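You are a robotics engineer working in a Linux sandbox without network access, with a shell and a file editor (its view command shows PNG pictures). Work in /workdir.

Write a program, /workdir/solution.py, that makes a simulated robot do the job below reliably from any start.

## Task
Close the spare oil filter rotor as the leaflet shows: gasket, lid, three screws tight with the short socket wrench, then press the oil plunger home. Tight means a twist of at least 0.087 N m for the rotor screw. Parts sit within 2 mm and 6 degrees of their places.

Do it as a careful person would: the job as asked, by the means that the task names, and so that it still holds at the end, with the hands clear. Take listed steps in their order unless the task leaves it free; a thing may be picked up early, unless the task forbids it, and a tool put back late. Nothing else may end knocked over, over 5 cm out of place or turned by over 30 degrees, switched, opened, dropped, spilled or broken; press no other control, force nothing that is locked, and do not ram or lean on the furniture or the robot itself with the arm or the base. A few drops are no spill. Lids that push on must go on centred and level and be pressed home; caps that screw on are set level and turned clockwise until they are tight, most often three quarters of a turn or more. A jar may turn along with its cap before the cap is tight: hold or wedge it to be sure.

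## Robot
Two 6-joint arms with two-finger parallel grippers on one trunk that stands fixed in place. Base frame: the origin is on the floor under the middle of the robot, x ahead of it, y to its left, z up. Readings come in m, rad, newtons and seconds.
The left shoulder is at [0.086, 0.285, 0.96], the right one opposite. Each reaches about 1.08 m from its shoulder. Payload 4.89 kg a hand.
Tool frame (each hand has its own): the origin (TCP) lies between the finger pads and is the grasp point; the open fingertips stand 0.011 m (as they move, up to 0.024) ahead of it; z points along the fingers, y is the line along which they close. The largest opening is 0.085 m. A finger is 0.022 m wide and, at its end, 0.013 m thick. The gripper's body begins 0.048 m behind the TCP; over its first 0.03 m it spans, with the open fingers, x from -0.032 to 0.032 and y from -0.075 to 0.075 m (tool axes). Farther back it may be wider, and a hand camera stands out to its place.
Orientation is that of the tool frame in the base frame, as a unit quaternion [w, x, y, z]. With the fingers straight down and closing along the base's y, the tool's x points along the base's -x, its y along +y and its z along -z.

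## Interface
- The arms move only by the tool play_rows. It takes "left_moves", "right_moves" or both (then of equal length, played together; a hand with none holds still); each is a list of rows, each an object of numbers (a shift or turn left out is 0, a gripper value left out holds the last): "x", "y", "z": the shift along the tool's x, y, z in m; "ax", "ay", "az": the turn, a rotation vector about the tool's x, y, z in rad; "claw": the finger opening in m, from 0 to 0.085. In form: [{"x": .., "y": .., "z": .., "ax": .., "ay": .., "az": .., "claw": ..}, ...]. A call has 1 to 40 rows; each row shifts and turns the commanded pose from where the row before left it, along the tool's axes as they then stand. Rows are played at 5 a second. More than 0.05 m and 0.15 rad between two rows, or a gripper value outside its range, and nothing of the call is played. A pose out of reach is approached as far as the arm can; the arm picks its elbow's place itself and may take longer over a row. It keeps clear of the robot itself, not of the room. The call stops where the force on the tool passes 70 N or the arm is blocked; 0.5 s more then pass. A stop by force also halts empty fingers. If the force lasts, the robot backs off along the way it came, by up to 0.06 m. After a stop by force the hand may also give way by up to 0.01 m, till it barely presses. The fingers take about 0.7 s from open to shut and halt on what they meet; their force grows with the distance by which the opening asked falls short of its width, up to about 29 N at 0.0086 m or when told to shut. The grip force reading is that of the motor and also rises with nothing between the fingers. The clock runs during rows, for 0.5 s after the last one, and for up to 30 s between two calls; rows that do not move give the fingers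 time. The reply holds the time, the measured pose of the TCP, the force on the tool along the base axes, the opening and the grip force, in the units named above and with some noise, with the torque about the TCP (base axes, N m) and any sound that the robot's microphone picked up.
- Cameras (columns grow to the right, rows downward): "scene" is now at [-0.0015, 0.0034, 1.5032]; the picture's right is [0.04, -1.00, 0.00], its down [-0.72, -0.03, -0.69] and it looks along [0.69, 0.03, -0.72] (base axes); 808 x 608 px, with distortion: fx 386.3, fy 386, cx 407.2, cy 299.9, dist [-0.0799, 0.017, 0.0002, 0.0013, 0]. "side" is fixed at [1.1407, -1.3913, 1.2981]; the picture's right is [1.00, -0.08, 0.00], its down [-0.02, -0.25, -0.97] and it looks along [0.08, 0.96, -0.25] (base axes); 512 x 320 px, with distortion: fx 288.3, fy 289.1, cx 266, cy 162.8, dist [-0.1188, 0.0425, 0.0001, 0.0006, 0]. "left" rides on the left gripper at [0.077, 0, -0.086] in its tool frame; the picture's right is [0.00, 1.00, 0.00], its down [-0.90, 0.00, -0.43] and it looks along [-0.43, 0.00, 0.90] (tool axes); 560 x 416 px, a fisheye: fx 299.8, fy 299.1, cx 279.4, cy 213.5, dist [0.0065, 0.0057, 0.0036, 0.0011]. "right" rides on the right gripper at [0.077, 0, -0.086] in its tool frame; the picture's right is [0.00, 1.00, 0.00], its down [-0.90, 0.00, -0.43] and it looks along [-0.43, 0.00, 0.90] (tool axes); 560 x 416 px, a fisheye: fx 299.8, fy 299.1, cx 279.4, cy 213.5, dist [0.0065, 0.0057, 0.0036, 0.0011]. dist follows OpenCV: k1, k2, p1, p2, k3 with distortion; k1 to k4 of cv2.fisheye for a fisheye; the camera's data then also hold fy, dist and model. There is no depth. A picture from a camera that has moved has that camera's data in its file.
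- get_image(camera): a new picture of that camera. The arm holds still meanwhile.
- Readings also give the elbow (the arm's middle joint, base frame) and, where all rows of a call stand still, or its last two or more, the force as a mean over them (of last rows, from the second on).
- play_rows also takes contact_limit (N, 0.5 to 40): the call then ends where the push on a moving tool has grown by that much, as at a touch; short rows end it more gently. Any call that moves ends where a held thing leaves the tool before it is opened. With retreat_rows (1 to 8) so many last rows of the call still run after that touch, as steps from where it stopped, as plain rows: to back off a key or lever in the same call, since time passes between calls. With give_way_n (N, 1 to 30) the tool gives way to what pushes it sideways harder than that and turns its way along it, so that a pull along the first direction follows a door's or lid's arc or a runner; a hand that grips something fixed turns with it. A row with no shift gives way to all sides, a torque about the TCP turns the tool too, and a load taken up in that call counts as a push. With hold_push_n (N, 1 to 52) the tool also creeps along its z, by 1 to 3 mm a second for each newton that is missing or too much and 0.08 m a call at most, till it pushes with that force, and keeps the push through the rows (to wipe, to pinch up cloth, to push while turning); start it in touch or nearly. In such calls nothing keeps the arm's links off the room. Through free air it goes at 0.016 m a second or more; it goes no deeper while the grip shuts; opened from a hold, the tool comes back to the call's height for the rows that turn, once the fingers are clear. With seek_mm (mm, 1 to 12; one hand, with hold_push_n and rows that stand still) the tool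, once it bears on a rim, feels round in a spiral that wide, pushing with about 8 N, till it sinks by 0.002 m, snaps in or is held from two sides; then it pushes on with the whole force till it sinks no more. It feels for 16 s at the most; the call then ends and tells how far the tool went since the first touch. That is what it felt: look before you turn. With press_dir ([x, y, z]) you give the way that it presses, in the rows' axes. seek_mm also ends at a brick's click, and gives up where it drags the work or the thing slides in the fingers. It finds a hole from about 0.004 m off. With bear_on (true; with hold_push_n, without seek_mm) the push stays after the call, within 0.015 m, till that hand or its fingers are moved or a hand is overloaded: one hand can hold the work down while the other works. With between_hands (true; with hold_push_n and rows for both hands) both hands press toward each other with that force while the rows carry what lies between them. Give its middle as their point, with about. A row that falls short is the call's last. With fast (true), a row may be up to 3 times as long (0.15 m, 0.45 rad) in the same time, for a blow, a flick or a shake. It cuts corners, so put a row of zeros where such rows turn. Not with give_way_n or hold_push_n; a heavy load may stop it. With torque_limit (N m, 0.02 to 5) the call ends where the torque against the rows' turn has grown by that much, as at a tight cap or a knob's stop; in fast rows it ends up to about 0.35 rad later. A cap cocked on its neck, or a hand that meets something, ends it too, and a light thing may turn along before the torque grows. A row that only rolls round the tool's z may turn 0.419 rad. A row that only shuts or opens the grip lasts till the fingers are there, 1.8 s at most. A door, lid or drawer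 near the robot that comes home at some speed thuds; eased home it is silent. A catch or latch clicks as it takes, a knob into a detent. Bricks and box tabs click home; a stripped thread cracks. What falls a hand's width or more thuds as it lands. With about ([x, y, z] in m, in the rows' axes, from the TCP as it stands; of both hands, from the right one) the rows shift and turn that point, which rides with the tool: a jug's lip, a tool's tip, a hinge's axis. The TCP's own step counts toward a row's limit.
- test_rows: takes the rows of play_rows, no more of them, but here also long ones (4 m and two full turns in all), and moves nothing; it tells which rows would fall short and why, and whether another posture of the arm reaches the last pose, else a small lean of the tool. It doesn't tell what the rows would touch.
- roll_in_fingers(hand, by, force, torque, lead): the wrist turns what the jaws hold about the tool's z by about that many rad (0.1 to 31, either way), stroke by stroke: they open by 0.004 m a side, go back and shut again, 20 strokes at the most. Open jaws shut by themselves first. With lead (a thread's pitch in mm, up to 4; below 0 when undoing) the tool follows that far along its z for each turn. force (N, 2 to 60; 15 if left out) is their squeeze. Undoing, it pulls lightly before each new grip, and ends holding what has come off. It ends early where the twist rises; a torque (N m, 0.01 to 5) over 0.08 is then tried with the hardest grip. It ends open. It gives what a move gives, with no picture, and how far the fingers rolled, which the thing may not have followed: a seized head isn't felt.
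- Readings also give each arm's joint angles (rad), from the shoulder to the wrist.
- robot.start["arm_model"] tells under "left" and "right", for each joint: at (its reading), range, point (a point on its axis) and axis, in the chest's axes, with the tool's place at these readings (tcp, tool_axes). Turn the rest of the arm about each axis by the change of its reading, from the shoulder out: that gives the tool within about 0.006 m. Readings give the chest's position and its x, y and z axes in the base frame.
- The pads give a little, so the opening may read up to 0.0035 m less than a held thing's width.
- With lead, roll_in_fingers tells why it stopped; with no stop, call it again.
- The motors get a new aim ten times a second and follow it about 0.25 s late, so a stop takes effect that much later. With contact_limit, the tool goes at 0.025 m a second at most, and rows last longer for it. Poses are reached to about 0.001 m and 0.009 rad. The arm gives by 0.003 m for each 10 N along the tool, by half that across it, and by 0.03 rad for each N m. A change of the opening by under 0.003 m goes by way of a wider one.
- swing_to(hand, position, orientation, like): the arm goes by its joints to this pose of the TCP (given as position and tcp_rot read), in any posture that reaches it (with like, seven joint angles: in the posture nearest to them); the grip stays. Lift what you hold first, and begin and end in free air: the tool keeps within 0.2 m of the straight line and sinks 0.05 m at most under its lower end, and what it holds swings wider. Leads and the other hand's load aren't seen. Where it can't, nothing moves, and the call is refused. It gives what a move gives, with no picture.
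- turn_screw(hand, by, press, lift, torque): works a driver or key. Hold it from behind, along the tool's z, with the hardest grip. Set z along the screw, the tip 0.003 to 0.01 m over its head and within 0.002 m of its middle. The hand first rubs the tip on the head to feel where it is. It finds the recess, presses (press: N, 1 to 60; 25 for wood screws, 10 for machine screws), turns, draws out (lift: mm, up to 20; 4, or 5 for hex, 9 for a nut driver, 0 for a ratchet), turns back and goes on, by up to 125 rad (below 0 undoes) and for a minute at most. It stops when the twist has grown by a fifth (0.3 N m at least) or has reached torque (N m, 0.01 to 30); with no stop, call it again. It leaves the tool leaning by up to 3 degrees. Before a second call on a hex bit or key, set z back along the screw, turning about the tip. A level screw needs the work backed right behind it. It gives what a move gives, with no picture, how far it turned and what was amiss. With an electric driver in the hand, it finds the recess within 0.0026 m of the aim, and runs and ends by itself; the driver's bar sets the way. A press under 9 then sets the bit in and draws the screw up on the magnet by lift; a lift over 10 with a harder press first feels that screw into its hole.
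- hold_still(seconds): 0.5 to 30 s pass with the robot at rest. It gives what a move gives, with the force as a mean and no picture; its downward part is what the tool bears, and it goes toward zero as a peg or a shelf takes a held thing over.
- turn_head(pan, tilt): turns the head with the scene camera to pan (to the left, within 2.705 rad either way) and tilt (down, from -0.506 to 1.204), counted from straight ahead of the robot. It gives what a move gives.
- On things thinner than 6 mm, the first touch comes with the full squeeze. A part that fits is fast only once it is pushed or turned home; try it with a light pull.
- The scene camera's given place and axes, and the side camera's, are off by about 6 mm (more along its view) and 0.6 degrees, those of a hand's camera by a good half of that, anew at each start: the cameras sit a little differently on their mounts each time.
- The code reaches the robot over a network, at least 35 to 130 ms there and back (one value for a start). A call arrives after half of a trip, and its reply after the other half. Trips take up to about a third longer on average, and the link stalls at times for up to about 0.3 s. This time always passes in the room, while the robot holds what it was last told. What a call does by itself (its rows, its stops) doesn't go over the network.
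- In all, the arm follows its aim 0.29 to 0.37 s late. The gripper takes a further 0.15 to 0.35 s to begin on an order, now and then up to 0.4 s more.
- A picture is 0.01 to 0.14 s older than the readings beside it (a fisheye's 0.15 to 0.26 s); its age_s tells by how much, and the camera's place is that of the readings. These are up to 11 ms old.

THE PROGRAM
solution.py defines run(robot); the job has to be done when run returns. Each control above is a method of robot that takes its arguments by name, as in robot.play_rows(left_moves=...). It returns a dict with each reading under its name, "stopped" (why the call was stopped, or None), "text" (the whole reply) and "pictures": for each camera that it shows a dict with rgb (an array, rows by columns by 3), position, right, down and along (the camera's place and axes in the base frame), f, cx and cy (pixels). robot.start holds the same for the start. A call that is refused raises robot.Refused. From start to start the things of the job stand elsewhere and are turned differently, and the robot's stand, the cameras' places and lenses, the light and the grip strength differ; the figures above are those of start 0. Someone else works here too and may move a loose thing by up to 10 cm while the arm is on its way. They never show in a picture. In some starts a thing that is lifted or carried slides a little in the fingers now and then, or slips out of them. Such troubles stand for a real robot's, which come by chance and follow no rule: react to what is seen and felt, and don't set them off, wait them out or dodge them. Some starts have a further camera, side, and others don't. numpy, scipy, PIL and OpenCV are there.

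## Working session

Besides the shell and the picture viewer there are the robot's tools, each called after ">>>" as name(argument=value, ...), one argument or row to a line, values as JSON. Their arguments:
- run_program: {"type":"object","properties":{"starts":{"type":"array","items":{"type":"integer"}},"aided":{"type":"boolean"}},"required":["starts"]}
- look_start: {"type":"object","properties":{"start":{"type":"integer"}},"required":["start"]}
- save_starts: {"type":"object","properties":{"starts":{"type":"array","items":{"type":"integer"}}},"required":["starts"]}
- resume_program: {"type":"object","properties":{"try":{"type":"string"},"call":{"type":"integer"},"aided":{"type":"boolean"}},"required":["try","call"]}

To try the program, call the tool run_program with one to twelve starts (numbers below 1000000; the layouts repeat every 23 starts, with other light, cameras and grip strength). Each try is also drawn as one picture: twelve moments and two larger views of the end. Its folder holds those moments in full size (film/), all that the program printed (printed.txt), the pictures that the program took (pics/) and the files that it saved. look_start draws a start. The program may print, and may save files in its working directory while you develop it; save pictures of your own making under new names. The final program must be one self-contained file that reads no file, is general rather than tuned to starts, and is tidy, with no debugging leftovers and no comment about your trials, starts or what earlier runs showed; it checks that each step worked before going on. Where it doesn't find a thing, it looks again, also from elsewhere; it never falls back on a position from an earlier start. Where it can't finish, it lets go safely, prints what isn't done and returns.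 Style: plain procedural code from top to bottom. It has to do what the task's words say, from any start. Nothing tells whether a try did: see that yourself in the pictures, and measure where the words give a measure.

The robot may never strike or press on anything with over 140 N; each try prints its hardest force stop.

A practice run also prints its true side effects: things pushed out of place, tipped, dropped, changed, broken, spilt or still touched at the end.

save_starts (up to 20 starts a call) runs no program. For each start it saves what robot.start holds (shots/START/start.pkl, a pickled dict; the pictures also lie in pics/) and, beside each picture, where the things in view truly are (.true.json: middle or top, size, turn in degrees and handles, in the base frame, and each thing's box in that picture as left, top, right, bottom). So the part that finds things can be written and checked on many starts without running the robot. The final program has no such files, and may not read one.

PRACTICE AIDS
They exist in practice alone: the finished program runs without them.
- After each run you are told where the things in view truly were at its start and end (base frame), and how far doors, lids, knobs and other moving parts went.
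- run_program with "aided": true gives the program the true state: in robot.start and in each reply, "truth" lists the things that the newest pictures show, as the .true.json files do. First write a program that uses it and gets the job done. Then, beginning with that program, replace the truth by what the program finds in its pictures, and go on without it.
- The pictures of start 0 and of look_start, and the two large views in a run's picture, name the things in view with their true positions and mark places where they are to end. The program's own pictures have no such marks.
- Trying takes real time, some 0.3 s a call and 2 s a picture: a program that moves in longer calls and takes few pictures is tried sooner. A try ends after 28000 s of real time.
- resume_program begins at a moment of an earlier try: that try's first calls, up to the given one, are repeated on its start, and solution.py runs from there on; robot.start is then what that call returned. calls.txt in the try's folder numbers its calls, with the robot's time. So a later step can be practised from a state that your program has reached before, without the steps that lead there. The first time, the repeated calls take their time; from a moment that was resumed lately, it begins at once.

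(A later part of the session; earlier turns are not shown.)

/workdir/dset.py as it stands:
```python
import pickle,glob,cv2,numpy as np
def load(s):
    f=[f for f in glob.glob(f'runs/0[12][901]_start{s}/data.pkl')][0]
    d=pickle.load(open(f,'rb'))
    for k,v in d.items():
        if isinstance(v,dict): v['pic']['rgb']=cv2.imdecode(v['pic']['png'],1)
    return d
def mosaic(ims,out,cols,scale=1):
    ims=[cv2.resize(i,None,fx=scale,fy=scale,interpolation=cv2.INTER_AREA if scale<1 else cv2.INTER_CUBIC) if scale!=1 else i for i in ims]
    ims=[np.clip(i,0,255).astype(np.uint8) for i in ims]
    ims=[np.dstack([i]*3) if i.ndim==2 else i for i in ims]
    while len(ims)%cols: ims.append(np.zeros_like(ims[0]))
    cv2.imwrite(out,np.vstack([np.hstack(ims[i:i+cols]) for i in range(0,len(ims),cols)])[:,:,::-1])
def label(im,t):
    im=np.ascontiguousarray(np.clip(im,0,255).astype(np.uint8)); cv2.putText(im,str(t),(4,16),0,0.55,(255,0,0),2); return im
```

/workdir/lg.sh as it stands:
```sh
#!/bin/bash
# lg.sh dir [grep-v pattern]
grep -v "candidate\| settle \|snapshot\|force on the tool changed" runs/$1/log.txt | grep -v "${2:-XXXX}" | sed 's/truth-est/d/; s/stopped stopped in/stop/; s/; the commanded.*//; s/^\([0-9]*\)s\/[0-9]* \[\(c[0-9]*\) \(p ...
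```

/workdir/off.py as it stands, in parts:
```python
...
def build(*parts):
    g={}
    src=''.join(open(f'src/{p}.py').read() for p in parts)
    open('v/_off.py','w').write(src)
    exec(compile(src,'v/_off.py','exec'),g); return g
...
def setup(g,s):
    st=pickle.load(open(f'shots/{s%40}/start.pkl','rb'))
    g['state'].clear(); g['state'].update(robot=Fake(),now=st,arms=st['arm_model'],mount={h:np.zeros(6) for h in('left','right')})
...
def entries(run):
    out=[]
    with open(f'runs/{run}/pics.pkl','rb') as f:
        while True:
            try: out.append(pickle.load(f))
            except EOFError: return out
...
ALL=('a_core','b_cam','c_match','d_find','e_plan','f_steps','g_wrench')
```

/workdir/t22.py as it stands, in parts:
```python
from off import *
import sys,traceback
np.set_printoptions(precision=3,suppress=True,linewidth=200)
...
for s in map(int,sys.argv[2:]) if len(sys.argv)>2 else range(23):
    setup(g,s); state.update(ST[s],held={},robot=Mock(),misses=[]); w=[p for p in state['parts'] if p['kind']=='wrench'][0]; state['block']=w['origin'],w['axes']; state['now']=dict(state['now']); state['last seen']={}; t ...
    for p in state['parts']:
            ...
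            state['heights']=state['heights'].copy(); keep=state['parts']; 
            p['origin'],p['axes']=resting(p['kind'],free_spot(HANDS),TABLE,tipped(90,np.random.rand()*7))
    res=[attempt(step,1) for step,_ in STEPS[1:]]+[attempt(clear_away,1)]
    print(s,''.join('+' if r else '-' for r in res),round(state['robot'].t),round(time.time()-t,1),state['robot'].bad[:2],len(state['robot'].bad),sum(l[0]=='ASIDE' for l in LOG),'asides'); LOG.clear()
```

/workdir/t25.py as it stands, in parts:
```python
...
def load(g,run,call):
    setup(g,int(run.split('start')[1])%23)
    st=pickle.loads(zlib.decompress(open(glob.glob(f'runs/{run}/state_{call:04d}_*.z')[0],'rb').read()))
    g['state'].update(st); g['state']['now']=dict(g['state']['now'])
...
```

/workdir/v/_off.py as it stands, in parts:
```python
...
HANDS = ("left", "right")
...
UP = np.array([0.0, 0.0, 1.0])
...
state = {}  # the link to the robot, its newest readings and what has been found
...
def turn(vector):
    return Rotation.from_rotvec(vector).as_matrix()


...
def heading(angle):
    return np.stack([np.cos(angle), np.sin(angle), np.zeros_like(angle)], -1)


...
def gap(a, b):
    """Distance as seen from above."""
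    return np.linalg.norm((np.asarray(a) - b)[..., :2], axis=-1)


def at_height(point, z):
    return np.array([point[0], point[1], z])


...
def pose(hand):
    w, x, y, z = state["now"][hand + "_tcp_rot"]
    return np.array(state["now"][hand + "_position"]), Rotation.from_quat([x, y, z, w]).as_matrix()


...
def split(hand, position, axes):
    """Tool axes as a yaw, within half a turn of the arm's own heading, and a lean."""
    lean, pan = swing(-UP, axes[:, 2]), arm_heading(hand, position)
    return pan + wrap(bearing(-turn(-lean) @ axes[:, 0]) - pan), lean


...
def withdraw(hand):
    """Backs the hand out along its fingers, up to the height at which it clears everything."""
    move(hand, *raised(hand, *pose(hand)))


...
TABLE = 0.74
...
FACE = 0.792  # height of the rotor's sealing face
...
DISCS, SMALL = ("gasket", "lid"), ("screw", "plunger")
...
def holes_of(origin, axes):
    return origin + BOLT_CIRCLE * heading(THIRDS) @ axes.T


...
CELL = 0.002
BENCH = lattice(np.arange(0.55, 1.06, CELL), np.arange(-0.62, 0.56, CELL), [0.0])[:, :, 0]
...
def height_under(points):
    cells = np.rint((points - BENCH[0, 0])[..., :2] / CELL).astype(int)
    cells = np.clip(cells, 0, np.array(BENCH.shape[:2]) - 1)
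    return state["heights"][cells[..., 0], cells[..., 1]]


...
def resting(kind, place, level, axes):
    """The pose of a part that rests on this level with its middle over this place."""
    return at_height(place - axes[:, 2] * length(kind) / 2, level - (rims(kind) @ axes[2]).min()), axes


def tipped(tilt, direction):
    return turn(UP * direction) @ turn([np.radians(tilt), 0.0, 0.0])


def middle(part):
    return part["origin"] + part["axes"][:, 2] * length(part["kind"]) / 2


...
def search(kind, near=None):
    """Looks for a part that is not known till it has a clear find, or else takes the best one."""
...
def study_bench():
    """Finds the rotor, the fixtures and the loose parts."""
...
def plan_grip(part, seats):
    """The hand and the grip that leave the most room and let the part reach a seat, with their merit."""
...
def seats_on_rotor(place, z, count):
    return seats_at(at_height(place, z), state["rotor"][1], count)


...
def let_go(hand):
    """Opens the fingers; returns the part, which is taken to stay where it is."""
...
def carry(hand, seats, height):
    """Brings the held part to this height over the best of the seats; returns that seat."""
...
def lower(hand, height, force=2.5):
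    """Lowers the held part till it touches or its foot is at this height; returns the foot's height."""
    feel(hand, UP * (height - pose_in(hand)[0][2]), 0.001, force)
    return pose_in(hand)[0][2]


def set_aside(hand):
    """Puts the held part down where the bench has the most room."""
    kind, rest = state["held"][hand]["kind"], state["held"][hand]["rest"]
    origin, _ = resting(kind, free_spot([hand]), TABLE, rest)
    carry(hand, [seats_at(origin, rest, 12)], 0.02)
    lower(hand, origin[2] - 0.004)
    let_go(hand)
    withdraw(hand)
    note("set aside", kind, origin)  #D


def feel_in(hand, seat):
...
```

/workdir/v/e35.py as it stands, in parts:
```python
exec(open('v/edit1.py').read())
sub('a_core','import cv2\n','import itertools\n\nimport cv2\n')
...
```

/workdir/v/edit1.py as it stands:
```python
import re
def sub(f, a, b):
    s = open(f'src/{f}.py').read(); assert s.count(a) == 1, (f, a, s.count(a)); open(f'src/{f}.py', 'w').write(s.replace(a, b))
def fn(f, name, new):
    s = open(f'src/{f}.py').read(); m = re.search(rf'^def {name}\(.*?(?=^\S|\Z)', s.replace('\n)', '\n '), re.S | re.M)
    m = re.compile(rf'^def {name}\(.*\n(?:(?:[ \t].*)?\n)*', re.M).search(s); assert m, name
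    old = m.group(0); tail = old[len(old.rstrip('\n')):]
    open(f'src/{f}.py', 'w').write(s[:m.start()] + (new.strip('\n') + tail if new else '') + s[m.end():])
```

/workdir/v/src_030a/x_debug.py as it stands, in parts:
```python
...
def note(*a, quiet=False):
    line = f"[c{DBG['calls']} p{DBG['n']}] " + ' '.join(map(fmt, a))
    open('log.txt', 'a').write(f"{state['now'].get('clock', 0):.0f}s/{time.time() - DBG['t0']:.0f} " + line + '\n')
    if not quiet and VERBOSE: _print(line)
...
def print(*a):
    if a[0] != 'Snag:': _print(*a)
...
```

```bash
cd /workdir; (timeout 570 python3 t22.py lie 0 1 2 3 4 5 6 7 8 9 10 11 > v/m1.txt 2>&1 &  timeout 570 python3 t22.py lie 12 13 14 15 16 17 18 19 20 21 22 > v/m2.txt 2>&1; wait); cat v/m1.txt v/m2.txt | cut -c1-250
```

```text
Snag: the screw is out of reach
0 ++-++++ 383 8.1 [] 0 0 asides
Snag: the plunger could not be picked up
1 +++++-+ 587 13.7 [] 0 8 asides
Snag: the screw is out of reach
2 ++-++++ 403 9.1 [] 0 1 asides
Snag: no screw
3 ++-++++ 413 9.6 [] 0 5 asides
4 +++++++ 511 9.5 [] 0 1 asides
5 +++++++ 514 8.7 [] 0 1 asides
Snag: the plunger could not be picked up
6 +++++-+ 614 15.2 [] 0 9 asides
7 +++++++ 520 8.3 [] 0 1 asides
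8 +++++++ 513 8.4 [] 0 1 asides
9 +++++++ 527 8.4 [] 0 2 asides
Snag: the screw could not be picked up
10 ++-++++ 569 13.4 [] 0 8 asides
Snag: the screw could not be picked up
11 ++-++++ 559 12.3 [] 0 8 asides
Snag: the screw could not be picked up
12 ++-++++ 482 13.9 [('l', ['take', 'travel', 'move'], [0.88, 0.01, 0.8])] 1 9 asides
13 +++++++ 528 10.7 [] 0 2 asides
Snag: no screw
14 ++-++++ 425 8.9 [] 0 2 asides
15 +++++++ 492 9.0 [] 0 0 asides
Snag: the screw could not be picked up
16 ++-++++ 488 11.2 [('r', ['run_down', 'back_off', 'move'], [0.77, 0.14, 0.9])] 1 9 asides
Snag: no screw
17 ++-++++ 436 9.2 [] 0 2 asides
Snag: no screw
18 ++-++++ 481 8.2 [] 0 4 asides
Snag: no screw
19 ++-++++ 436 6.6 [] 0 2 asides
Snag: the screw could not be picked up
20 ++-++++ 560 15.3 [] 0 8 asides
21 +++++++ 562 10.3 [] 0 3 asides
22 +++++++ 512 7.1 [] 0 1 asides
```

```bash
cd /workdir; cat > v/e36.py <<'E'
exec(open('v/edit1.py').read())
sub('f_steps','''            set_aside(hand)
        plans''','''            search(grip["kind"], set_aside(hand))
        plans''')
sub('f_steps','''    """Puts the held part down where the bench has the most room."""''','''    """Puts the held part down where the bench has the most room; returns that place."""''')
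sub('f_steps','''    note("set aside", kind, origin)  #D
''','''    note("set aside", kind, origin)  #D
    return origin
''')
E
python3 v/e36.py; sed -i "s/; LOG.clear()/; [print('   ',*l) for l in LOG if os.environ.get('V') and l[0] in('plan','ASIDE','set aside')]; LOG.clear()/; s/^import sys,traceback/import sys,traceback,os/" t22.py; sed -i "s/^    setup(g,s); /    np.random.seed(s+int(os.environ.get('S',0))); setup(g,s); /" t22.py;  V=1 timeout 570 python3 t22.py lie 1 10 2>&1 | cut -c1-200 | head -70
```

```text
1 +++++++ 479 5.1 [] 0 0 asides
    plan gasket left fit room 10.6 tool [-0.1  -0.99  0.  ] [ 0.  0. -1.]
    plan lid left fit room 36.8 tool [-0.74  0.68  0.  ] [ 0.  0. -1.]
    plan screw left pass on room 14.7 tool [-0.24  0.97  0.  ] [-0.  0. -1.]
    plan screw right pass on room 33.0 tool [-0.85 -0.52 -0.  ] [-0.  0. -1.]
    plan screw left pass on room 29.4 tool [-1.   -0.08 -0.  ] [-0. -0. -1.]
    plan screw left pass on room 14.7 tool [-0.24  0.97  0.  ] [-0.  0. -1.]
    plan screw right pass on room 33.0 tool [-0.85 -0.52 -0.  ] [-0.  0. -1.]
    plan screw left pass on room 14.7 tool [-0.24  0.97  0.  ] [-0.  0. -1.]
    plan wrench right fit room 1.0 tool [-0.01 -1.    0.  ] [ 0.  0. -1.]
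    plan plunger right pass on room 7.5 tool [-0.22 -0.98  0.  ] [ 0.  0. -1.]
10 +++++++ 533 10.3 [] 0 2 asides
    plan gasket left fit room 10.8 tool [-0.09 -1.    0.  ] [ 0.  0. -1.]
    plan lid left fit room 58.7 tool [-0.56 -0.83  0.  ] [ 0.  0. -1.]
    plan screw left set aside room 10.7 tool [-0.98  0.   -0.2 ] [ 0.2   0.   -0.98]
    plan screw left pass on room 10.0 tool [-0.86 -0.5  -0.  ] [-0.  0. -1.]
    plan screw left pass on room 0.1 tool [-0.81  0.59  0.  ] [ 0.  0. -1.]
    plan screw left set aside room 10.7 tool [-0.98  0.   -0.2 ] [ 0.2   0.   -0.98]
    plan screw left pass on room 0.1 tool [-0.81  0.59  0.  ] [ 0.  0. -1.]
    plan screw left set aside room 10.7 tool [-0.98  0.   -0.2 ] [ 0.2   0.   -0.98]
    ASIDE screw
    set aside screw [0.774 0.239 0.742]
    plan screw left pass on room 30.8 tool [ 0.32 -0.95  0.  ] [-0.  0. -1.]
    plan wrench right fit room 7.0 tool [-0.01 -1.    0.  ] [ 0.  0. -1.]
    plan plunger right set aside room 13.0 tool [-0.71 -0.71  0.  ] [ 0.  0. -1.]
    ASIDE plunger
    set aside plunger [0.751 0.005 0.747]
    plan plunger right pass on room 5.0 tool [-0.99 -0.16  0.  ] [ 0.  0. -1.]
```

```bash
cd /workdir; (V=1 timeout 570 python3 t22.py lie 0 1 2 3 4 5 6 7 8 9 10 11 > v/m1.txt 2>&1 &  V=1 timeout 570 python3 t22.py lie 12 13 14 15 16 17 18 19 20 21 22 > v/m2.txt 2>&1; wait); cat v/m1.txt v/m2.txt | grep -v '^    ' | cut -c1-250
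```

```text
Snag: the screw is out of reach
0 ++-++++ 430 9.1 [] 0 2 asides
1 +++++++ 479 5.2 [] 0 0 asides
Snag: the screw is out of reach
Snag: the plunger could not be picked up
2 ++-++-+ 508 14.9 [] 0 9 asides
Snag: the screw could not be picked up
3 ++-++++ 482 21.0 [] 0 9 asides
4 +++++++ 542 10.0 [] 0 2 asides
5 +++++++ 513 7.4 [] 0 1 asides
6 +++++++ 506 9.0 [] 0 1 asides
7 +++++++ 541 8.6 [] 0 2 asides
8 +++++++ 486 5.3 [] 0 0 asides
9 +++++++ 491 7.7 [] 0 0 asides
10 +++++++ 533 10.3 [] 0 2 asides
11 +++++++ 491 7.7 [] 0 0 asides
Snag: the screw could not be picked up
12 ++-++++ 564 16.6 [] 0 8 asides
13 +++++++ 543 8.7 [] 0 2 asides
14 +++++++ 560 10.9 [] 0 3 asides
15 +++++++ 490 8.4 [] 0 0 asides
16 +++++++ 535 11.0 [('r', ['run_down', 'back_off', 'move'], [0.77, 0.14, 0.9])] 1 2 asides
17 +++++++ 509 9.0 [] 0 1 asides
Snag: the screw could not be picked up
18 ++-++++ 576 15.7 [] 0 9 asides
Snag: the screw could not be picked up
19 ++-++++ 555 12.3 [] 0 8 asides
20 +++++++ 532 10.2 [] 0 2 asides
Snag: the screw could not be picked up
21 ++-++++ 596 16.0 [] 0 9 asides
Snag: the screw could not be picked up
22 ++-++++ 595 15.8 [] 0 9 asides
```

```bash
cd /workdir; cat v/m1.txt v/m2.txt | awk '/^[0-9]/{p=($1==3||$1==12||$1==18||$1==21); n=0} p&&n++<16' | cut -c1-130
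```

```text
3 ++-++++ 482 21.0 [] 0 9 asides
    plan gasket left fit room 9.5 tool [0.08 1.   0.  ] [ 0.  0. -1.]
    plan lid left fit room 45.4 tool [-0.99 -0.1   0.  ] [ 0.  0. -1.]
    plan screw right pass on room 0.1 tool [-0.39 -0.92  0.  ] [-0.  0. -1.]
    plan screw right set aside room 11.3 tool [-0. -1. -0.] [-0. -0. -1.]
    plan screw right set aside room 3.2 tool [-0.45  0.78  0.43] [-0.22  0.38 -0.9 ]
    plan screw right set aside room 11.3 tool [-0. -1. -0.] [-0. -0. -1.]
    plan screw right set aside room 3.2 tool [-0.45  0.78  0.43] [-0.22  0.38 -0.9 ]
    ASIDE screw
    set aside screw [ 0.749 -0.149  0.742]
    plan screw right set aside room 3.2 tool [-0.45  0.78  0.43] [-0.22  0.38 -0.9 ]
    plan screw right set aside room 16.2 tool [-0.95 -0.25 -0.2 ] [ 0.19  0.05 -0.98]
    ASIDE screw
    set aside screw [ 0.749 -0.149  0.742]
    plan screw right set aside room 3.2 tool [-0.45  0.78  0.43] [-0.22  0.38 -0.9 ]
    plan screw right set aside room 16.2 tool [-0.95 -0.25 -0.2 ] [ 0.19  0.05 -0.98]
12 ++-++++ 564 16.6 [] 0 8 asides
    plan gasket left fit room 11.5 tool [-0.09 -1.    0.  ] [ 0.  0. -1.]
    plan lid left fit room 48.9 tool [-0.53 -0.85  0.  ] [ 0.  0. -1.]
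    plan screw left pass on room 2.7 tool [ 0.17  0.99 -0.  ] [ 0.  0. -1.]
    plan screw right set aside room 15.0 tool [-0.98  0.   -0.2 ] [ 0.2   0.   -0.98]
    plan screw left pass on room 20.9 tool [-0.64 -0.77 -0.  ] [ 0.  0. -1.]
    plan screw left pass on room 2.7 tool [ 0.17  0.99 -0.  ] [ 0.  0. -1.]
    plan screw right set aside room 15.0 tool [-0.98  0.   -0.2 ] [ 0.2   0.   -0.98]
    plan screw right set aside room 15.0 tool [-0.98  0.   -0.2 ] [ 0.2   0.   -0.98]
    ASIDE screw
    set aside screw [ 0.786 -0.084  0.742]
    plan screw right set aside room 13.2 tool [-0.85 -0.49 -0.2 ] [ 0.17  0.1  -0.98]
    ASIDE screw
    set aside screw [ 0.786 -0.084  0.742]
    plan screw right set aside room 15.1 tool [-0.98 -0.   -0.2 ] [ 0.2   0.   -0.98]
    ASIDE screw
18 ++-++++ 576 15.7 [] 0 9 asides
    plan gasket left fit room 10.5 tool [0.11 0.99 0.  ] [ 0.  0. -1.]
    plan lid left fit room 39.7 tool [-1.  0.  0.] [ 0.  0. -1.]
    plan screw right set aside room 8.9 tool [-0.98 -0.   -0.2 ] [ 0.2  -0.   -0.98]
    plan screw right pass on room 9.9 tool [-0.96  0.29  0.  ] [ 0.  0. -1.]
    plan screw left set aside room 13.0 tool [-1.  0.  0.] [ 0.  0. -1.]
    plan screw right set aside room 8.9 tool [-0.98 -0.   -0.2 ] [ 0.2  -0.   -0.98]
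    plan screw left set aside room 9.8 tool [-1.  0.  0.] [ 0.  0. -1.]
    ASIDE screw
    set aside screw [0.809 0.161 0.742]
    plan screw right set aside room 8.9 tool [-0.98 -0.   -0.2 ] [ 0.2  -0.   -0.98]
    plan screw left pass on room 34.6 tool [-0.99  0.14  0.  ] [ 0. -0. -1.]
    plan screw right set aside room 8.9 tool [-0.98 -0.   -0.2 ] [ 0.2  -0.   -0.98]
    ASIDE screw
    set aside screw [ 0.793 -0.109  0.742]
    plan screw right set aside room 20.1 tool [-0.   -0.98  0.2 ] [-0.   -0.2  -0.98]
21 ++-++++ 596 16.0 [] 0 9 asides
    plan gasket left fit room 10.8 tool [0.07 1.   0.  ] [ 0.  0. -1.]
    plan lid left fit room 47.0 tool [-0.69  0.72  0.  ] [ 0.  0. -1.]
    plan screw right set aside room 16.2 tool [-0.95 -0.25 -0.2 ] [ 0.19  0.05 -0.98]
    plan screw left pass on room 6.7 tool [-0.15  0.99  0.  ] [-0. -0. -1.]
    plan screw right set aside room 8.3 tool [ 0.23 -0.87 -0.43] [-0.11  0.42 -0.9 ]
    plan screw right set aside room 17.2 tool [-0.95 -0.25 -0.2 ] [ 0.19  0.05 -0.98]
    plan screw right set aside room 8.3 tool [ 0.23 -0.87 -0.43] [-0.11  0.42 -0.9 ]
    ASIDE screw
    set aside screw [ 0.753 -0.092  0.742]
    plan screw right set aside room 8.3 tool [ 0.23 -0.87 -0.43] [-0.11  0.42 -0.9 ]
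    plan screw left pass on room 3.1 tool [ 1.    0.05 -0.  ] [-0. -0. -1.]
    plan screw right set aside room 8.3 tool [ 0.23 -0.87 -0.43] [-0.11  0.42 -0.9 ]
    ASIDE screw
    set aside screw [ 0.753 -0.091  0.742]
    plan screw right set aside room 12.5 tool [-0.26 -0.97  0.  ] [-0.  0. -1.]
```

```bash
cd /workdir; cat > v/e37.py <<'E'
exec(open('v/edit1.py').read())
fn('f_steps','set_aside','''
def set_aside(hand, seats=()):
    """Puts the held part on the bare bench, turned so that it can go on to the seats; returns the place."""
    kind, rest = state["held"][hand]["kind"], state["held"][hand]["rest"]
    spot = free_spot()
    poses = [resting(kind, spot, TABLE, turn(UP * yaw) @ rest) for yaw in np.arange(12) * np.pi / 6]
    poses.sort(key=lambda pose: -plan_grip(dict(kind=kind, origin=pose[0], axes=pose[1]), seats)[0])
    origin, _ = carry(hand, [[pose] for pose in poses], 0.02)
    lower(hand, origin[2] - 0.004)
    let_go(hand)
    withdraw(hand)
    note("set aside", kind, origin)  #D
    return spot
''')
sub('f_steps','search(grip["kind"], set_aside(hand))','search(grip["kind"], set_aside(hand, seats if grip["kind"] == kind else ()))')
sub('f_steps','free_spot(HANDS)','free_spot()')
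fn('d_find','free_spot','''
def free_spot():
    """The place near the rotor, in easy reach of both hands, with the most bare bench round it."""
    offset = BENCH - state["rotor"][0]
    bare = (state["heights"] == TABLE) & (np.abs(offset[..., :2] + 0.01) < [0.12, 0.22]).all(-1)
    for part in state["parts"]:
        bare &= gap(BENCH, middle(part)) > (0.012 if part["kind"] in SMALL else 0.045)
    room = ndimage.distance_transform_edt(bare) * CELL
    for hand in HANDS:
        room *= gap(BENCH, state["arms"][hand]["point"][0]) < 0.83
    return at_height(BENCH.reshape(-1, 3)[room.argmax()], TABLE)
''')
E
python3 v/e37.py; (V=1 timeout 570 python3 t22.py lie 0 1 2 3 4 5 6 7 8 9 10 11 > v/m1.txt 2>&1 &  V=1 timeout 570 python3 t22.py lie 12 13 14 15 16 17 18 19 20 21 22 > v/m2.txt 2>&1; wait); cat v/m1.txt v/m2.txt | grep -v '^    ' | cut -c1-250
```

```text
Snag: the screw is out of reach
0 ++-++++ 407 18.6 [] 0 1 asides
1 +++++++ 479 5.2 [] 0 0 asides
Snag: the screw is out of reach
2 ++-++++ 432 31.7 [] 0 2 asides
3 +++++++ 572 33.6 [] 0 3 asides
4 +++++++ 544 30.4 [] 0 2 asides
5 +++++++ 508 14.5 [] 0 1 asides
6 +++++++ 506 16.8 [] 0 1 asides
7 +++++++ 516 14.4 [] 0 1 asides
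8 +++++++ 486 5.3 [] 0 0 asides
9 +++++++ 491 7.8 [] 0 0 asides
10 +++++++ 533 34.0 [] 0 2 asides
11 +++++++ 491 7.7 [] 0 0 asides
12 +++++++ 516 20.3 [] 0 1 asides
13 +++++++ 544 32.6 [] 0 2 asides
14 +++++++ 537 33.8 [] 0 2 asides
15 +++++++ 490 8.1 [] 0 0 asides
16 +++++++ 532 36.4 [('r', ['run_down', 'back_off', 'move'], [0.77, 0.14, 0.9])] 1 2 asides
17 +++++++ 508 15.4 [] 0 1 asides
18 +++++++ 530 32.7 [] 0 2 asides
19 +++++++ 505 17.3 [] 0 1 asides
20 +++++++ 533 24.9 [] 0 2 asides
21 +++++++ 546 35.2 [] 0 2 asides
22 +++++++ 520 15.1 [] 0 1 asides
```

```bash
cd /workdir; cat > t30.py <<'E'
# coverage: can a screw lying anywhere within 10 cm of its place be planned for?
from off import *
import sys
np.set_printoptions(precision=3,suppress=True,linewidth=200)
g=build(*ALL,'h_run')
for n in ('note','check','snapshot','dump'): g[n]=lambda *a,**k: None
globals().update({k:v for k,v in g.items() if not k.startswith('__')})
ST={**pickle.load(open('v/study0.pkl','rb')),**pickle.load(open('v/study1.pkl','rb'))}
ims=[]
for s in map(int,sys.argv[2:]):
    rng=np.random.default_rng(s); setup(g,s); state.update(ST[s],held={},misses=[])
    state['parts']=[p for p in state['parts'] if p['kind'] not in DISCS]
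    screws=[p for p in state['parts'] if p['kind']=='screw']; allp=list(state['parts'])
    im=cv2.cvtColor(np.uint8(np.clip(255-np.sqrt((state['heights']-TABLE)/0.3)*400,40,255)),cv2.COLOR_GRAY2BGR); im=cv2.resize(im,None,fx=2,fy=2,interpolation=0)
    px=lambda p:tuple(int(v) for v in ((p-BENCH[0,0])[:2]/CELL*2)[::-1])
    for p in allp: cv2.circle(im,px(middle(p)),5,(255,0,0),1)
    cnt={}
    for k in range(45):
        sc=screws[k%3]; pos=middle(sc)+heading(rng.random()*7)*rng.uniform(0.0,0.1)
        if (height_under(pos+0.009*heading(np.arange(8)*0.78))>TABLE).any(): continue
        o,A=resting('screw',pos,TABLE,tipped(rng.choice([71,100]),rng.random()*7)); part=dict(kind='screw',origin=o,axes=A)
        state['parts']=[p for p in allp if p is not sc]+[part]
        m,h,grip=plan_grip(part,[seats_on_rotor(hole,FACE,24) for hole in holes_of(*state['rotor'])])
        use=grip['use'] if grip else 'none'; cnt[use]=cnt.get(use,0)+1
        cv2.circle(im,px(pos),3,{'none':(0,0,255),'set aside':(0,160,255),'pass on':(0,180,0)}[use],-1)
    print(s,cnt); ims.append(im[100:480,250:950][::-1,::-1])
cv2.imwrite(f'v/{sys.argv[1]}.png',np.vstack([np.hstack(ims[i:i+2]) for i in range(0,len(ims)-1,2)]))
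E
(python3 t30.py covA 0 2 3 10 12 15 > v/m1.txt 2>&1 & python3 t30.py covB 1 7 9 16 19 22 > v/m2.txt 2>&1; wait); cat v/m1.txt v/m2.txt
```

```text
0 {'pass on': 27, 'set aside': 6, 'none': 3}
2 {'pass on': 16, 'set aside': 16, 'none': 2}
3 {'set aside': 23, 'none': 3, 'pass on': 4}
10 {'pass on': 11, 'set aside': 16, 'none': 1}
12 {'pass on': 13, 'set aside': 18, 'none': 1}
15 {'set aside': 18, 'pass on': 17, 'none': 2}
1 {'pass on': 31, 'set aside': 6}
7 {'pass on': 25, 'set aside': 3}
9 {'pass on': 22, 'set aside': 8}
16 {'pass on': 23, 'set aside': 13, 'none': 1}
19 {'pass on': 27, 'set aside': 8}
22 {'pass on': 25, 'set aside': 14}
```

View /workdir/v/covA.png

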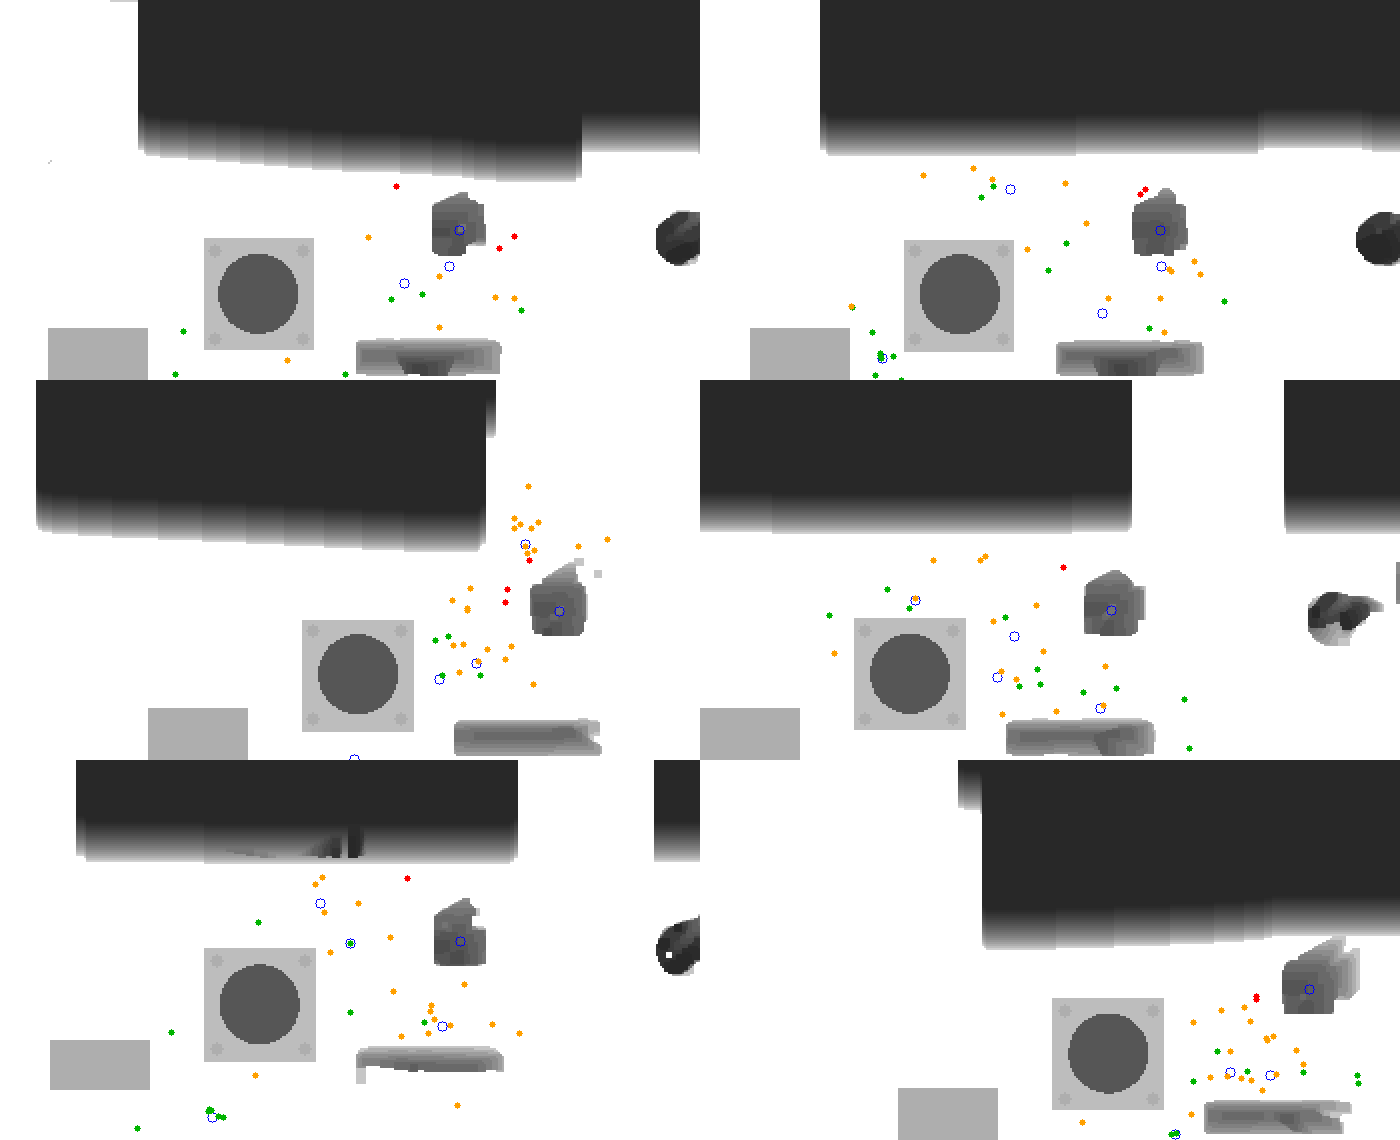

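```bash
cd /workdir; ls runs | tr '\n' ' '; echo; ls -la runs/028*/pics.pkl runs/026*/pics.pkl runs/029*/pics.pkl | awk '{print $5,$9}' | tr '\n' ' '; df -h /workdir | tail -1; ./lg.sh $(basename $(ls -d runs/028* | head -1)) | head -30
```

```text
003_start0 004_start0 005_start0 006_start0 007_start0 008_start0 009_start0 010_start0 011_start0 012_start0 013_start0 014_start0 015_start0 016_start0 017_start0 018_start0 019_start1 019_start3 019_start6 019_start7 020_start0 020_start10 020_start11 020_start12 020_start13 020_start14 020_start15 020_start2 020_start4 020_start5 020_start8 020_start9 021_start16 021_start17 021_start18 021_start19 021_start20 021_start21 021_start22 022_start8 023_start0 023_start1 023_start2 023_start3 024_start0 025_start2 026_start10 026_start11 026_start12 026_start13 026_start14 026_start16 026_start4 026_start5 026_start6 026_start7 026_start8 026_start9 027_start0 027_start6 028_start46 028_start47 028_start49 028_start53 028_start55 028_start56 028_start58 028_start59 028_start61 028_start62 028_start64 028_start68 029_start23 029_start24 029_start25 029_start26 029_start27 029_start28 029_start29 029_start30 029_start31 029_start32 029_start33 029_start34 
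19446398 runs/026_start10/pics.pkl 24398357 runs/026_start11/pics.pkl 21697399 runs/026_start12/pics.pkl 27062700 runs/026_start13/pics.pkl 15594761 runs/026_start14/pics.pkl 15933592 runs/026_start16/pics.pkl 26018723 runs/026_start4/pics.pkl 13667325 runs/026_start5/pics.pkl 23046089 runs/026_start6/pics.pkl 21858461 runs/026_start7/pics.pkl 14957510 runs/026_start8/pics.pkl 16311852 runs/026_start9/pics.pkl 16127579 runs/028_start46/pics.pkl 21152244 runs/028_start47/pics.pkl 14882288 runs/028_start49/pics.pkl 13809316 runs/028_start53/pics.pkl 15244630 runs/028_start55/pics.pkl 21180928 runs/028_start56/pics.pkl 20794047 runs/028_start58/pics.pkl 13993934 runs/028_start59/pics.pkl 20352633 runs/028_start61/pics.pkl 24563265 runs/028_start62/pics.pkl 14540920 runs/028_start64/pics.pkl 25482035 runs/028_start68/pics.pkl 17595236 runs/029_start23/pics.pkl 17443288 runs/029_start24/pics.pkl 20633602 runs/029_start25/pics.pkl 27744629 runs/029_start26/pics.pkl 17629991 runs/029_start27/pics.pkl 31224161 runs/029_start28/pics.pkl 31868181 runs/029_start29/pics.pkl 17633009 runs/029_start30/pics.pkl 25607797 runs/029_start31/pics.pkl 18085742 runs/029_start32/pics.pkl 33118258 runs/029_start33/pics.pkl 30599384 runs/029_start34/pics.pkl /dev/vda        252G  3.9G   78G   5% /
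55 c39p18 calibrate 41 0.2845
75 c49p21 done study_bench
75 c49p21 rotor [0.7349,0.0709,0.792] -0.0972 [('g', 0.44), ('l', 0.72), ('w', 0.31), ('p', 0.68), ('s', 0.69), ('s', 0.61), ('s',
75 c49p21 plan gasket left room 11.1 tool [0.07,1.0,0.0] [0.0,0.0,-1.0]
86 c52p22 still_there gasket [-0.17,-0.12] 0.55
86 c52p22 check gasket before d [0.25,-1.04,0.25] tilt 0 yaw -65.0 25.4 [0.675,0.23,0.753]
95 c57p22 shut gasket 73.9 [-0.26,-0.33,0.1]
102 c61p23 in hand gasket [-1.16,0.65,0.0] -0.0573 0.508
102 c61p23 check gasket in hand d [-0.19,-1.07,0.45] tilt 1 yaw 30.0 119.8 [0.738,0.073,0.818]
113 c71p24 laid gasket [-0.03,0.57] -0.07 0.6
113 c71p24 check gasket laid d [0.17,-0.46,0.25] tilt 0 yaw 29.0 119.8 [0.735,0.071,0.793]
113 c71p24 check gasket set d [0.14,0.12,0.25] tilt 0 yaw 29.0 119.9 [0.735,0.071,0.793]
113 c71p24 done fit_gasket
113 c71p24 plan lid left room 37.3 tool [-0.96,-0.27,0.0] [0.0,0.0,-1.0]
119 c75p25 still_there lid [-0.16,-0.14] 0.66
119 c75p25 check lid before d [-0.06,-0.74,0.25] tilt 0 yaw -74.0 15.8 [0.83,0.254,0.752]
127 c80p25 shut lid 20.6 [0.41,-0.13,-0.31]
132 c84p26 in hand lid [0.85,0.65,-0.0] -0.2865 0.502
132 c84p26 check lid in hand d [-0.03,-0.91,-0.24] tilt 0 yaw -90.0 -0.6 [0.733,0.073,0.82]
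139 c87p26 touch lid [0.0,0.0] [0.57,-0.64,0.5]
142 c90p27 laid lid [1.33,-0.57] 0.16 0.6
142 c90p27 check lid laid d [-0.19,-0.32,0.25] tilt 0 yaw -90.0 0.1 [0.736,0.07,0.8]
142 c90p27 check lid set d [-0.19,-0.32,0.25] tilt 0 yaw -90.0 0.1 [0.736,0.07,0.8]
142 c90p27 done fit_lid
142 c90p27 plan screw left room 29.1 tool [-0.87,0.5,0.0] [0.0,0.0,-1.0]
142 c90p27 plan screw right room 4.7 tool [-0.97,0.0,-0.25] [0.25,0.0,-0.97]
142 c90p27 plan screw left room 27.1 tool [-0.97,0.26,0.0] [0.0,0.0,-1.0]
149 c94p28 still_there screw [0.29,0.11] 0.65
149 c94p28 check screw before d [0.34,-1.41,0.15] tilt 0 yaw -158.0 0.0 [0.613,0.144,0.748]
156 c99p28 shut screw 9.0 [0.65,0.23,0.2]
```

```bash
cd /workdir; cat > t31.py <<'E'
# replay study_bench on recorded pictures
from off import *
import sys,os
np.set_printoptions(precision=2,suppress=True,linewidth=200)
g=build(*ALL,'h_run'); LOG=[]
for n in ('note','check','snapshot','dump'): g[n]=lambda *a,**k: LOG.append(a)
for n in ('move','move_both','travel','withdraw'): g[n]=lambda *a,**k: None
globals().update({k:v for k,v in g.items() if not k.startswith('__')})
NAMES = {'gasket': 'rotor gasket', 'lid': 'rotor lid', 'screw': 'rotor screw', 'plunger': 'oil plunger', 'wrench': 'short socket wrench'}
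_look=g['look']
for run in sys.argv[1:]:
    E=entries(run); setup(g,int(run.split('start')[1])%23); state.update(held={},misses=[]); state['last seen']={}; it=iter(E); LOG.clear(); n=[0]
    def lk(hand):
        v=next(it); n[0]+=1
        if 'rgb' not in v['pic']: v['pic']['rgb']=cv2.imdecode(v['pic']['png'],1)
        state['robot'].v=v; return _look(v['hand'])
    g['look']=lk; t=time.time()
    try: study_bench()
    except Snag as e: print(run,'SNAG',e); continue
    T={}
    for e in E[:21]:
        for x in e['truth']: T[(x['name'],tuple(np.round(x['centre'],2)))]=x
    out=[]
    for p in state['parts']:
        x=min([x for x in T.values() if x['name']==NAMES[p['kind']]],key=lambda x:np.linalg.norm(x['centre']-middle(p)))
        d=(x['centre']-middle(p))*1e3
        out.append(f"{p['kind'][0]} {p['fit']:.2f} {np.linalg.norm(d[:2]):.1f}/{d[2]:.1f}"+(f" LEAN{np.degrees(np.arccos(p['axes'][2,2])):.0f}(true {x['tilt']})" if p['axes'][2,2]<0.99999 else ''))
    print(run,n[0],f'{time.time()-t:.0f}s',' | '.join(out),[ (round(l[2]/l[1],3)) for l in LOG if l[0]=='lean?' and l[2]>0.25],flush=True)
E
(timeout 575 python3 t31.py $(cd runs; ls -d 028*) > v/m1.txt 2>&1 & timeout 575 python3 t31.py $(cd runs; ls -d 029*) > v/m2.txt 2>&1; wait); cat v/m1.txt v/m2.txt
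```

```text
028_start46 21 16s g 0.42 1.3/0.2 | l 0.58 0.6/0.2 | w 0.31 0.6/0.0 | p 0.68 1.2/0.0 | s 0.52 1.5/0.1 | s 0.44 1.3/0.1 | s 0.35 0.3/0.1 [1.002, 1.007, 1.071, 1.113, 1.889]
028_start47 21 15s g 0.45 1.2/0.2 LEAN1(true 0) | l 0.71 1.5/0.2 | w 0.36 1.4/4.0 | p 0.59 1.5/0.0 | s 0.65 1.2/0.1 | s 0.62 1.8/0.1 | s 0.53 1.4/0.1 [2.486, 1.007, 1.001, 1.0, 1.0, 1.843]
028_start49 21 13s g 0.33 1.7/0.2 | l 0.53 1.8/0.2 | w 0.30 1.1/0.0 | p 0.44 0.6/0.0 | s 0.59 1.5/0.1 | s 0.54 1.3/0.1 | s 0.51 1.7/0.1 [1.0, 1.013]
028_start53 21 16s g 0.47 1.4/-0.7 LEAN1(true 0) | l 0.51 0.8/0.2 | w 0.36 1.0/0.0 | p 0.70 1.3/0.0 | s 0.59 0.5/0.1 | s 0.54 0.2/0.1 | s 0.51 1.0/0.1 [2.209, 1.009, 1.0, 1.003, 1.003, 1.675]
028_start55 21 17s g 0.37 0.2/0.2 | l 0.65 0.8/0.2 | w 0.37 1.0/0.0 | p 0.70 0.5/0.0 | s 0.64 0.6/0.1 | s 0.58 0.7/0.1 | s 0.58 0.6/0.1 [1.791, 1.0, 1.006, 1.016, 1.051, 1.778]
028_start56 35 28s g 0.45 1.2/0.2 LEAN1(true 0) | l 0.61 1.1/0.2 | w 0.29 3.4/4.0 | p 0.58 0.7/0.0 | s 0.60 1.5/0.1 | s 0.54 1.6/0.1 | s 0.45 1.2/0.1 [2.486, 1.007, 1.0, 1.262, 1.238, 1.599, 1.077, 1.022, 1.011, 1.655]
028_start58 21 16s g 0.43 0.5/0.2 | l 0.65 0.8/0.2 | w 0.34 0.4/0.0 | p 0.68 1.0/0.0 | s 0.60 1.0/0.1 | s 0.51 1.3/0.1 | s 0.49 0.6/0.1 [1.016, 1.006, 1.003, 1.0, 1.48]
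028_start59 21 15s g 0.38 0.7/0.2 | l 0.72 1.0/0.2 | w 0.32 0.7/0.0 | p 0.57 0.6/0.0 | s 0.65 1.0/0.1 | s 0.58 0.7/0.1 | s 0.54 1.0/0.1 [1.005, 1.0, 1.003, 1.007, 1.702]
028_start61 21 18s g 0.42 1.0/0.2 LEAN1(true 0) | l 0.66 2.0/0.2 | w 0.32 1.2/0.0 | p 0.72 1.2/0.0 | s 0.65 0.5/0.1 | s 0.64 1.2/0.1 | s 0.62 0.6/0.1 [2.285, 1.012, 1.015, 1.287, 1.273]
028_start62 21 15s g 0.36 0.6/0.2 | l 0.60 1.5/0.2 | w 0.36 0.2/4.0 | p 0.56 0.8/0.0 | s 0.56 0.8/0.1 | s 0.55 0.9/0.1 | s 0.46 1.0/0.1 [1.005, 1.0, 1.0, 1.017, 2.291]
028_start64 21 14s g 0.42 1.0/0.2 LEAN1(true 0) | l 0.55 1.1/0.2 | w 0.30 0.2/4.0 | p 0.48 0.8/0.0 | s 0.72 1.2/0.1 | s 0.55 0.4/0.1 | s 0.44 0.1/0.1 [1.968, 1.005, 1.0]
028_start68 21 14s g 0.36 0.8/0.2 | l 0.38 0.6/0.2 | w 0.32 0.5/0.0 | p 0.75 0.4/0.0 | s 0.70 1.1/0.1 | s 0.59 1.4/0.1 | s 0.59 1.7/0.1 [1.0, 1.021, 1.006, 1.007, 1.637]
029_start23 21 17s g 0.39 1.0/0.2 | l 0.56 1.2/0.2 | w 0.36 1.3/0.0 | p 0.65 1.3/0.0 | s 0.47 1.1/0.1 | s 0.44 1.5/0.1 | s 0.40 1.6/0.1 [1.01, 1.0, 1.094, 1.11, 2.018]
029_start24 21 15s g 0.40 1.0/0.2 | l 0.66 0.6/0.2 | w 0.33 1.2/0.0 | p 0.49 0.4/0.0 | s 0.67 1.1/0.1 | s 0.58 0.3/0.1 | s 0.50 0.5/0.1 [1.013, 1.008, 1.003, 1.003, 1.82]
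029_start25 21 20s g 0.38 0.8/0.2 LEAN1(true 0) | l 0.60 1.0/0.2 | w 0.35 1.2/0.0 | p 0.74 1.5/0.0 | s 0.57 0.8/0.1 | s 0.54 1.1/0.1 | s 0.36 1.1/0.1 [2.048, 1.003, 1.0, 1.289, 1.266, 1.961]
029_start26 21 13s g 0.34 1.4/0.2 | l 0.53 1.5/0.2 | w 0.33 1.3/0.0 | p 0.33 0.9/0.0 | s 0.61 1.2/0.1 | s 0.57 1.6/0.1 | s 0.54 2.0/0.1 [1.899, 1.0, 1.0]
v/_off.py:732: RuntimeWarning: invalid value encountered in arccos
  note("lean?", round(level[2], 3), round(leaning[2], 3), np.degrees(np.arccos(leaning[1][2, 2])), quiet=True)  #D
029_start27 21 15s g 0.35 0.7/0.2 LEAN1(true 0) | l 0.66 0.9/0.2 | w 0.37 1.1/0.0 | p 0.67 1.0/0.0 | s 0.66 0.5/0.1 | s 0.66 1.0/0.1 | s 0.42 1.8/0.1 [1.756, 1.003, 1.005, 1.026, 1.102]
029_start28 21 17s g 0.37 0.6/0.2 | l 0.64 1.0/0.2 | w 0.34 1.1/0.0 | p 0.72 1.0/0.0 | s 0.64 0.3/0.1 | s 0.61 1.0/0.1 | s 0.54 1.2/0.1 [1.008, 1.0, 1.316, 1.282, 1.966]
029_start29 47 71s g 0.36 0.7/0.2 | l 0.67 0.6/0.2 | w 0.19 399.2/60.2 LEAN90(true 0) | p 0.61 1.1/0.2 LEAN30(true 29) | s 0.65 1.0/0.1 | s 0.64 0.7/0.1 | s 0.58 0.7/0.1 [1.0, 1.0, 1.01, 1.438, 1.812, 1.03, 1.04, 1.251, 1.03, 1.04, 1.153, 1.091, 1.164, 1.083, 1.125, 1.168, 1.165, 1.053, 1.091, 1.129, 1.052, 1.071, 1.077, 1.098, 1.106, 1.003, 1.032]
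029_start30 21 16s g 0.44 1.1/0.2 | l 0.41 1.0/0.2 | w 0.38 0.2/0.0 | p 0.68 0.2/0.0 | s 0.52 1.2/0.1 | s 0.50 0.8/0.1 | s 0.46 0.6/0.1 [2.33, 1.0, 1.0, 1.006, 1.0, 1.642]
029_start31 21 16s g 0.41 0.1/0.2 | l 0.60 0.3/0.2 | w 0.38 0.9/0.0 | p 0.70 1.9/0.0 | s 0.65 0.8/0.1 | s 0.60 1.3/0.1 | s 0.60 0.9/0.1 [1.0, 1.0, 1.01, 1.294, 1.651]
029_start32 21 16s g 0.41 0.9/0.2 | l 0.59 0.8/0.2 | w 0.34 0.4/0.0 | p 0.70 0.8/0.0 | s 0.65 0.5/0.1 | s 0.64 1.3/0.1 | s 0.63 1.0/0.1 [1.814, 1.0, 1.0, 1.058, 1.038, 1.717]
029_start33 21 17s g 0.44 1.0/0.2 | l 0.63 0.7/0.2 | w 0.35 0.8/0.0 | p 0.63 1.2/0.0 | s 0.61 0.5/0.1 | s 0.55 0.7/0.1 | s 0.53 1.0/0.1 [1.002, 1.0, 1.207, 1.207, 2.17]
029_start34 47 76s g 0.38 1.1/0.2 | l 0.55 1.7/0.2 | w 0.24 386.1/58.2 LEAN94(true 0) | p 0.55 1.8/0.0 | s 0.59 1.3/0.1 | s 0.57 1.3/0.1 | s 0.56 0.9/0.1 [1.008, 1.0, 1.0, 1.287, 1.307, 1.995, 1.413, 1.115, 1.088, 1.175, 1.029, 1.025, 1.029, 1.025, 1.07, 1.11, 1.069, 1.088, 1.165, 1.594, 1.194, 1.194, 1.137, 1.179, 1.01, 1.045, 1.081, 1.065, 1.163, 1.14, 1.055, 1.118, 1.895]
```

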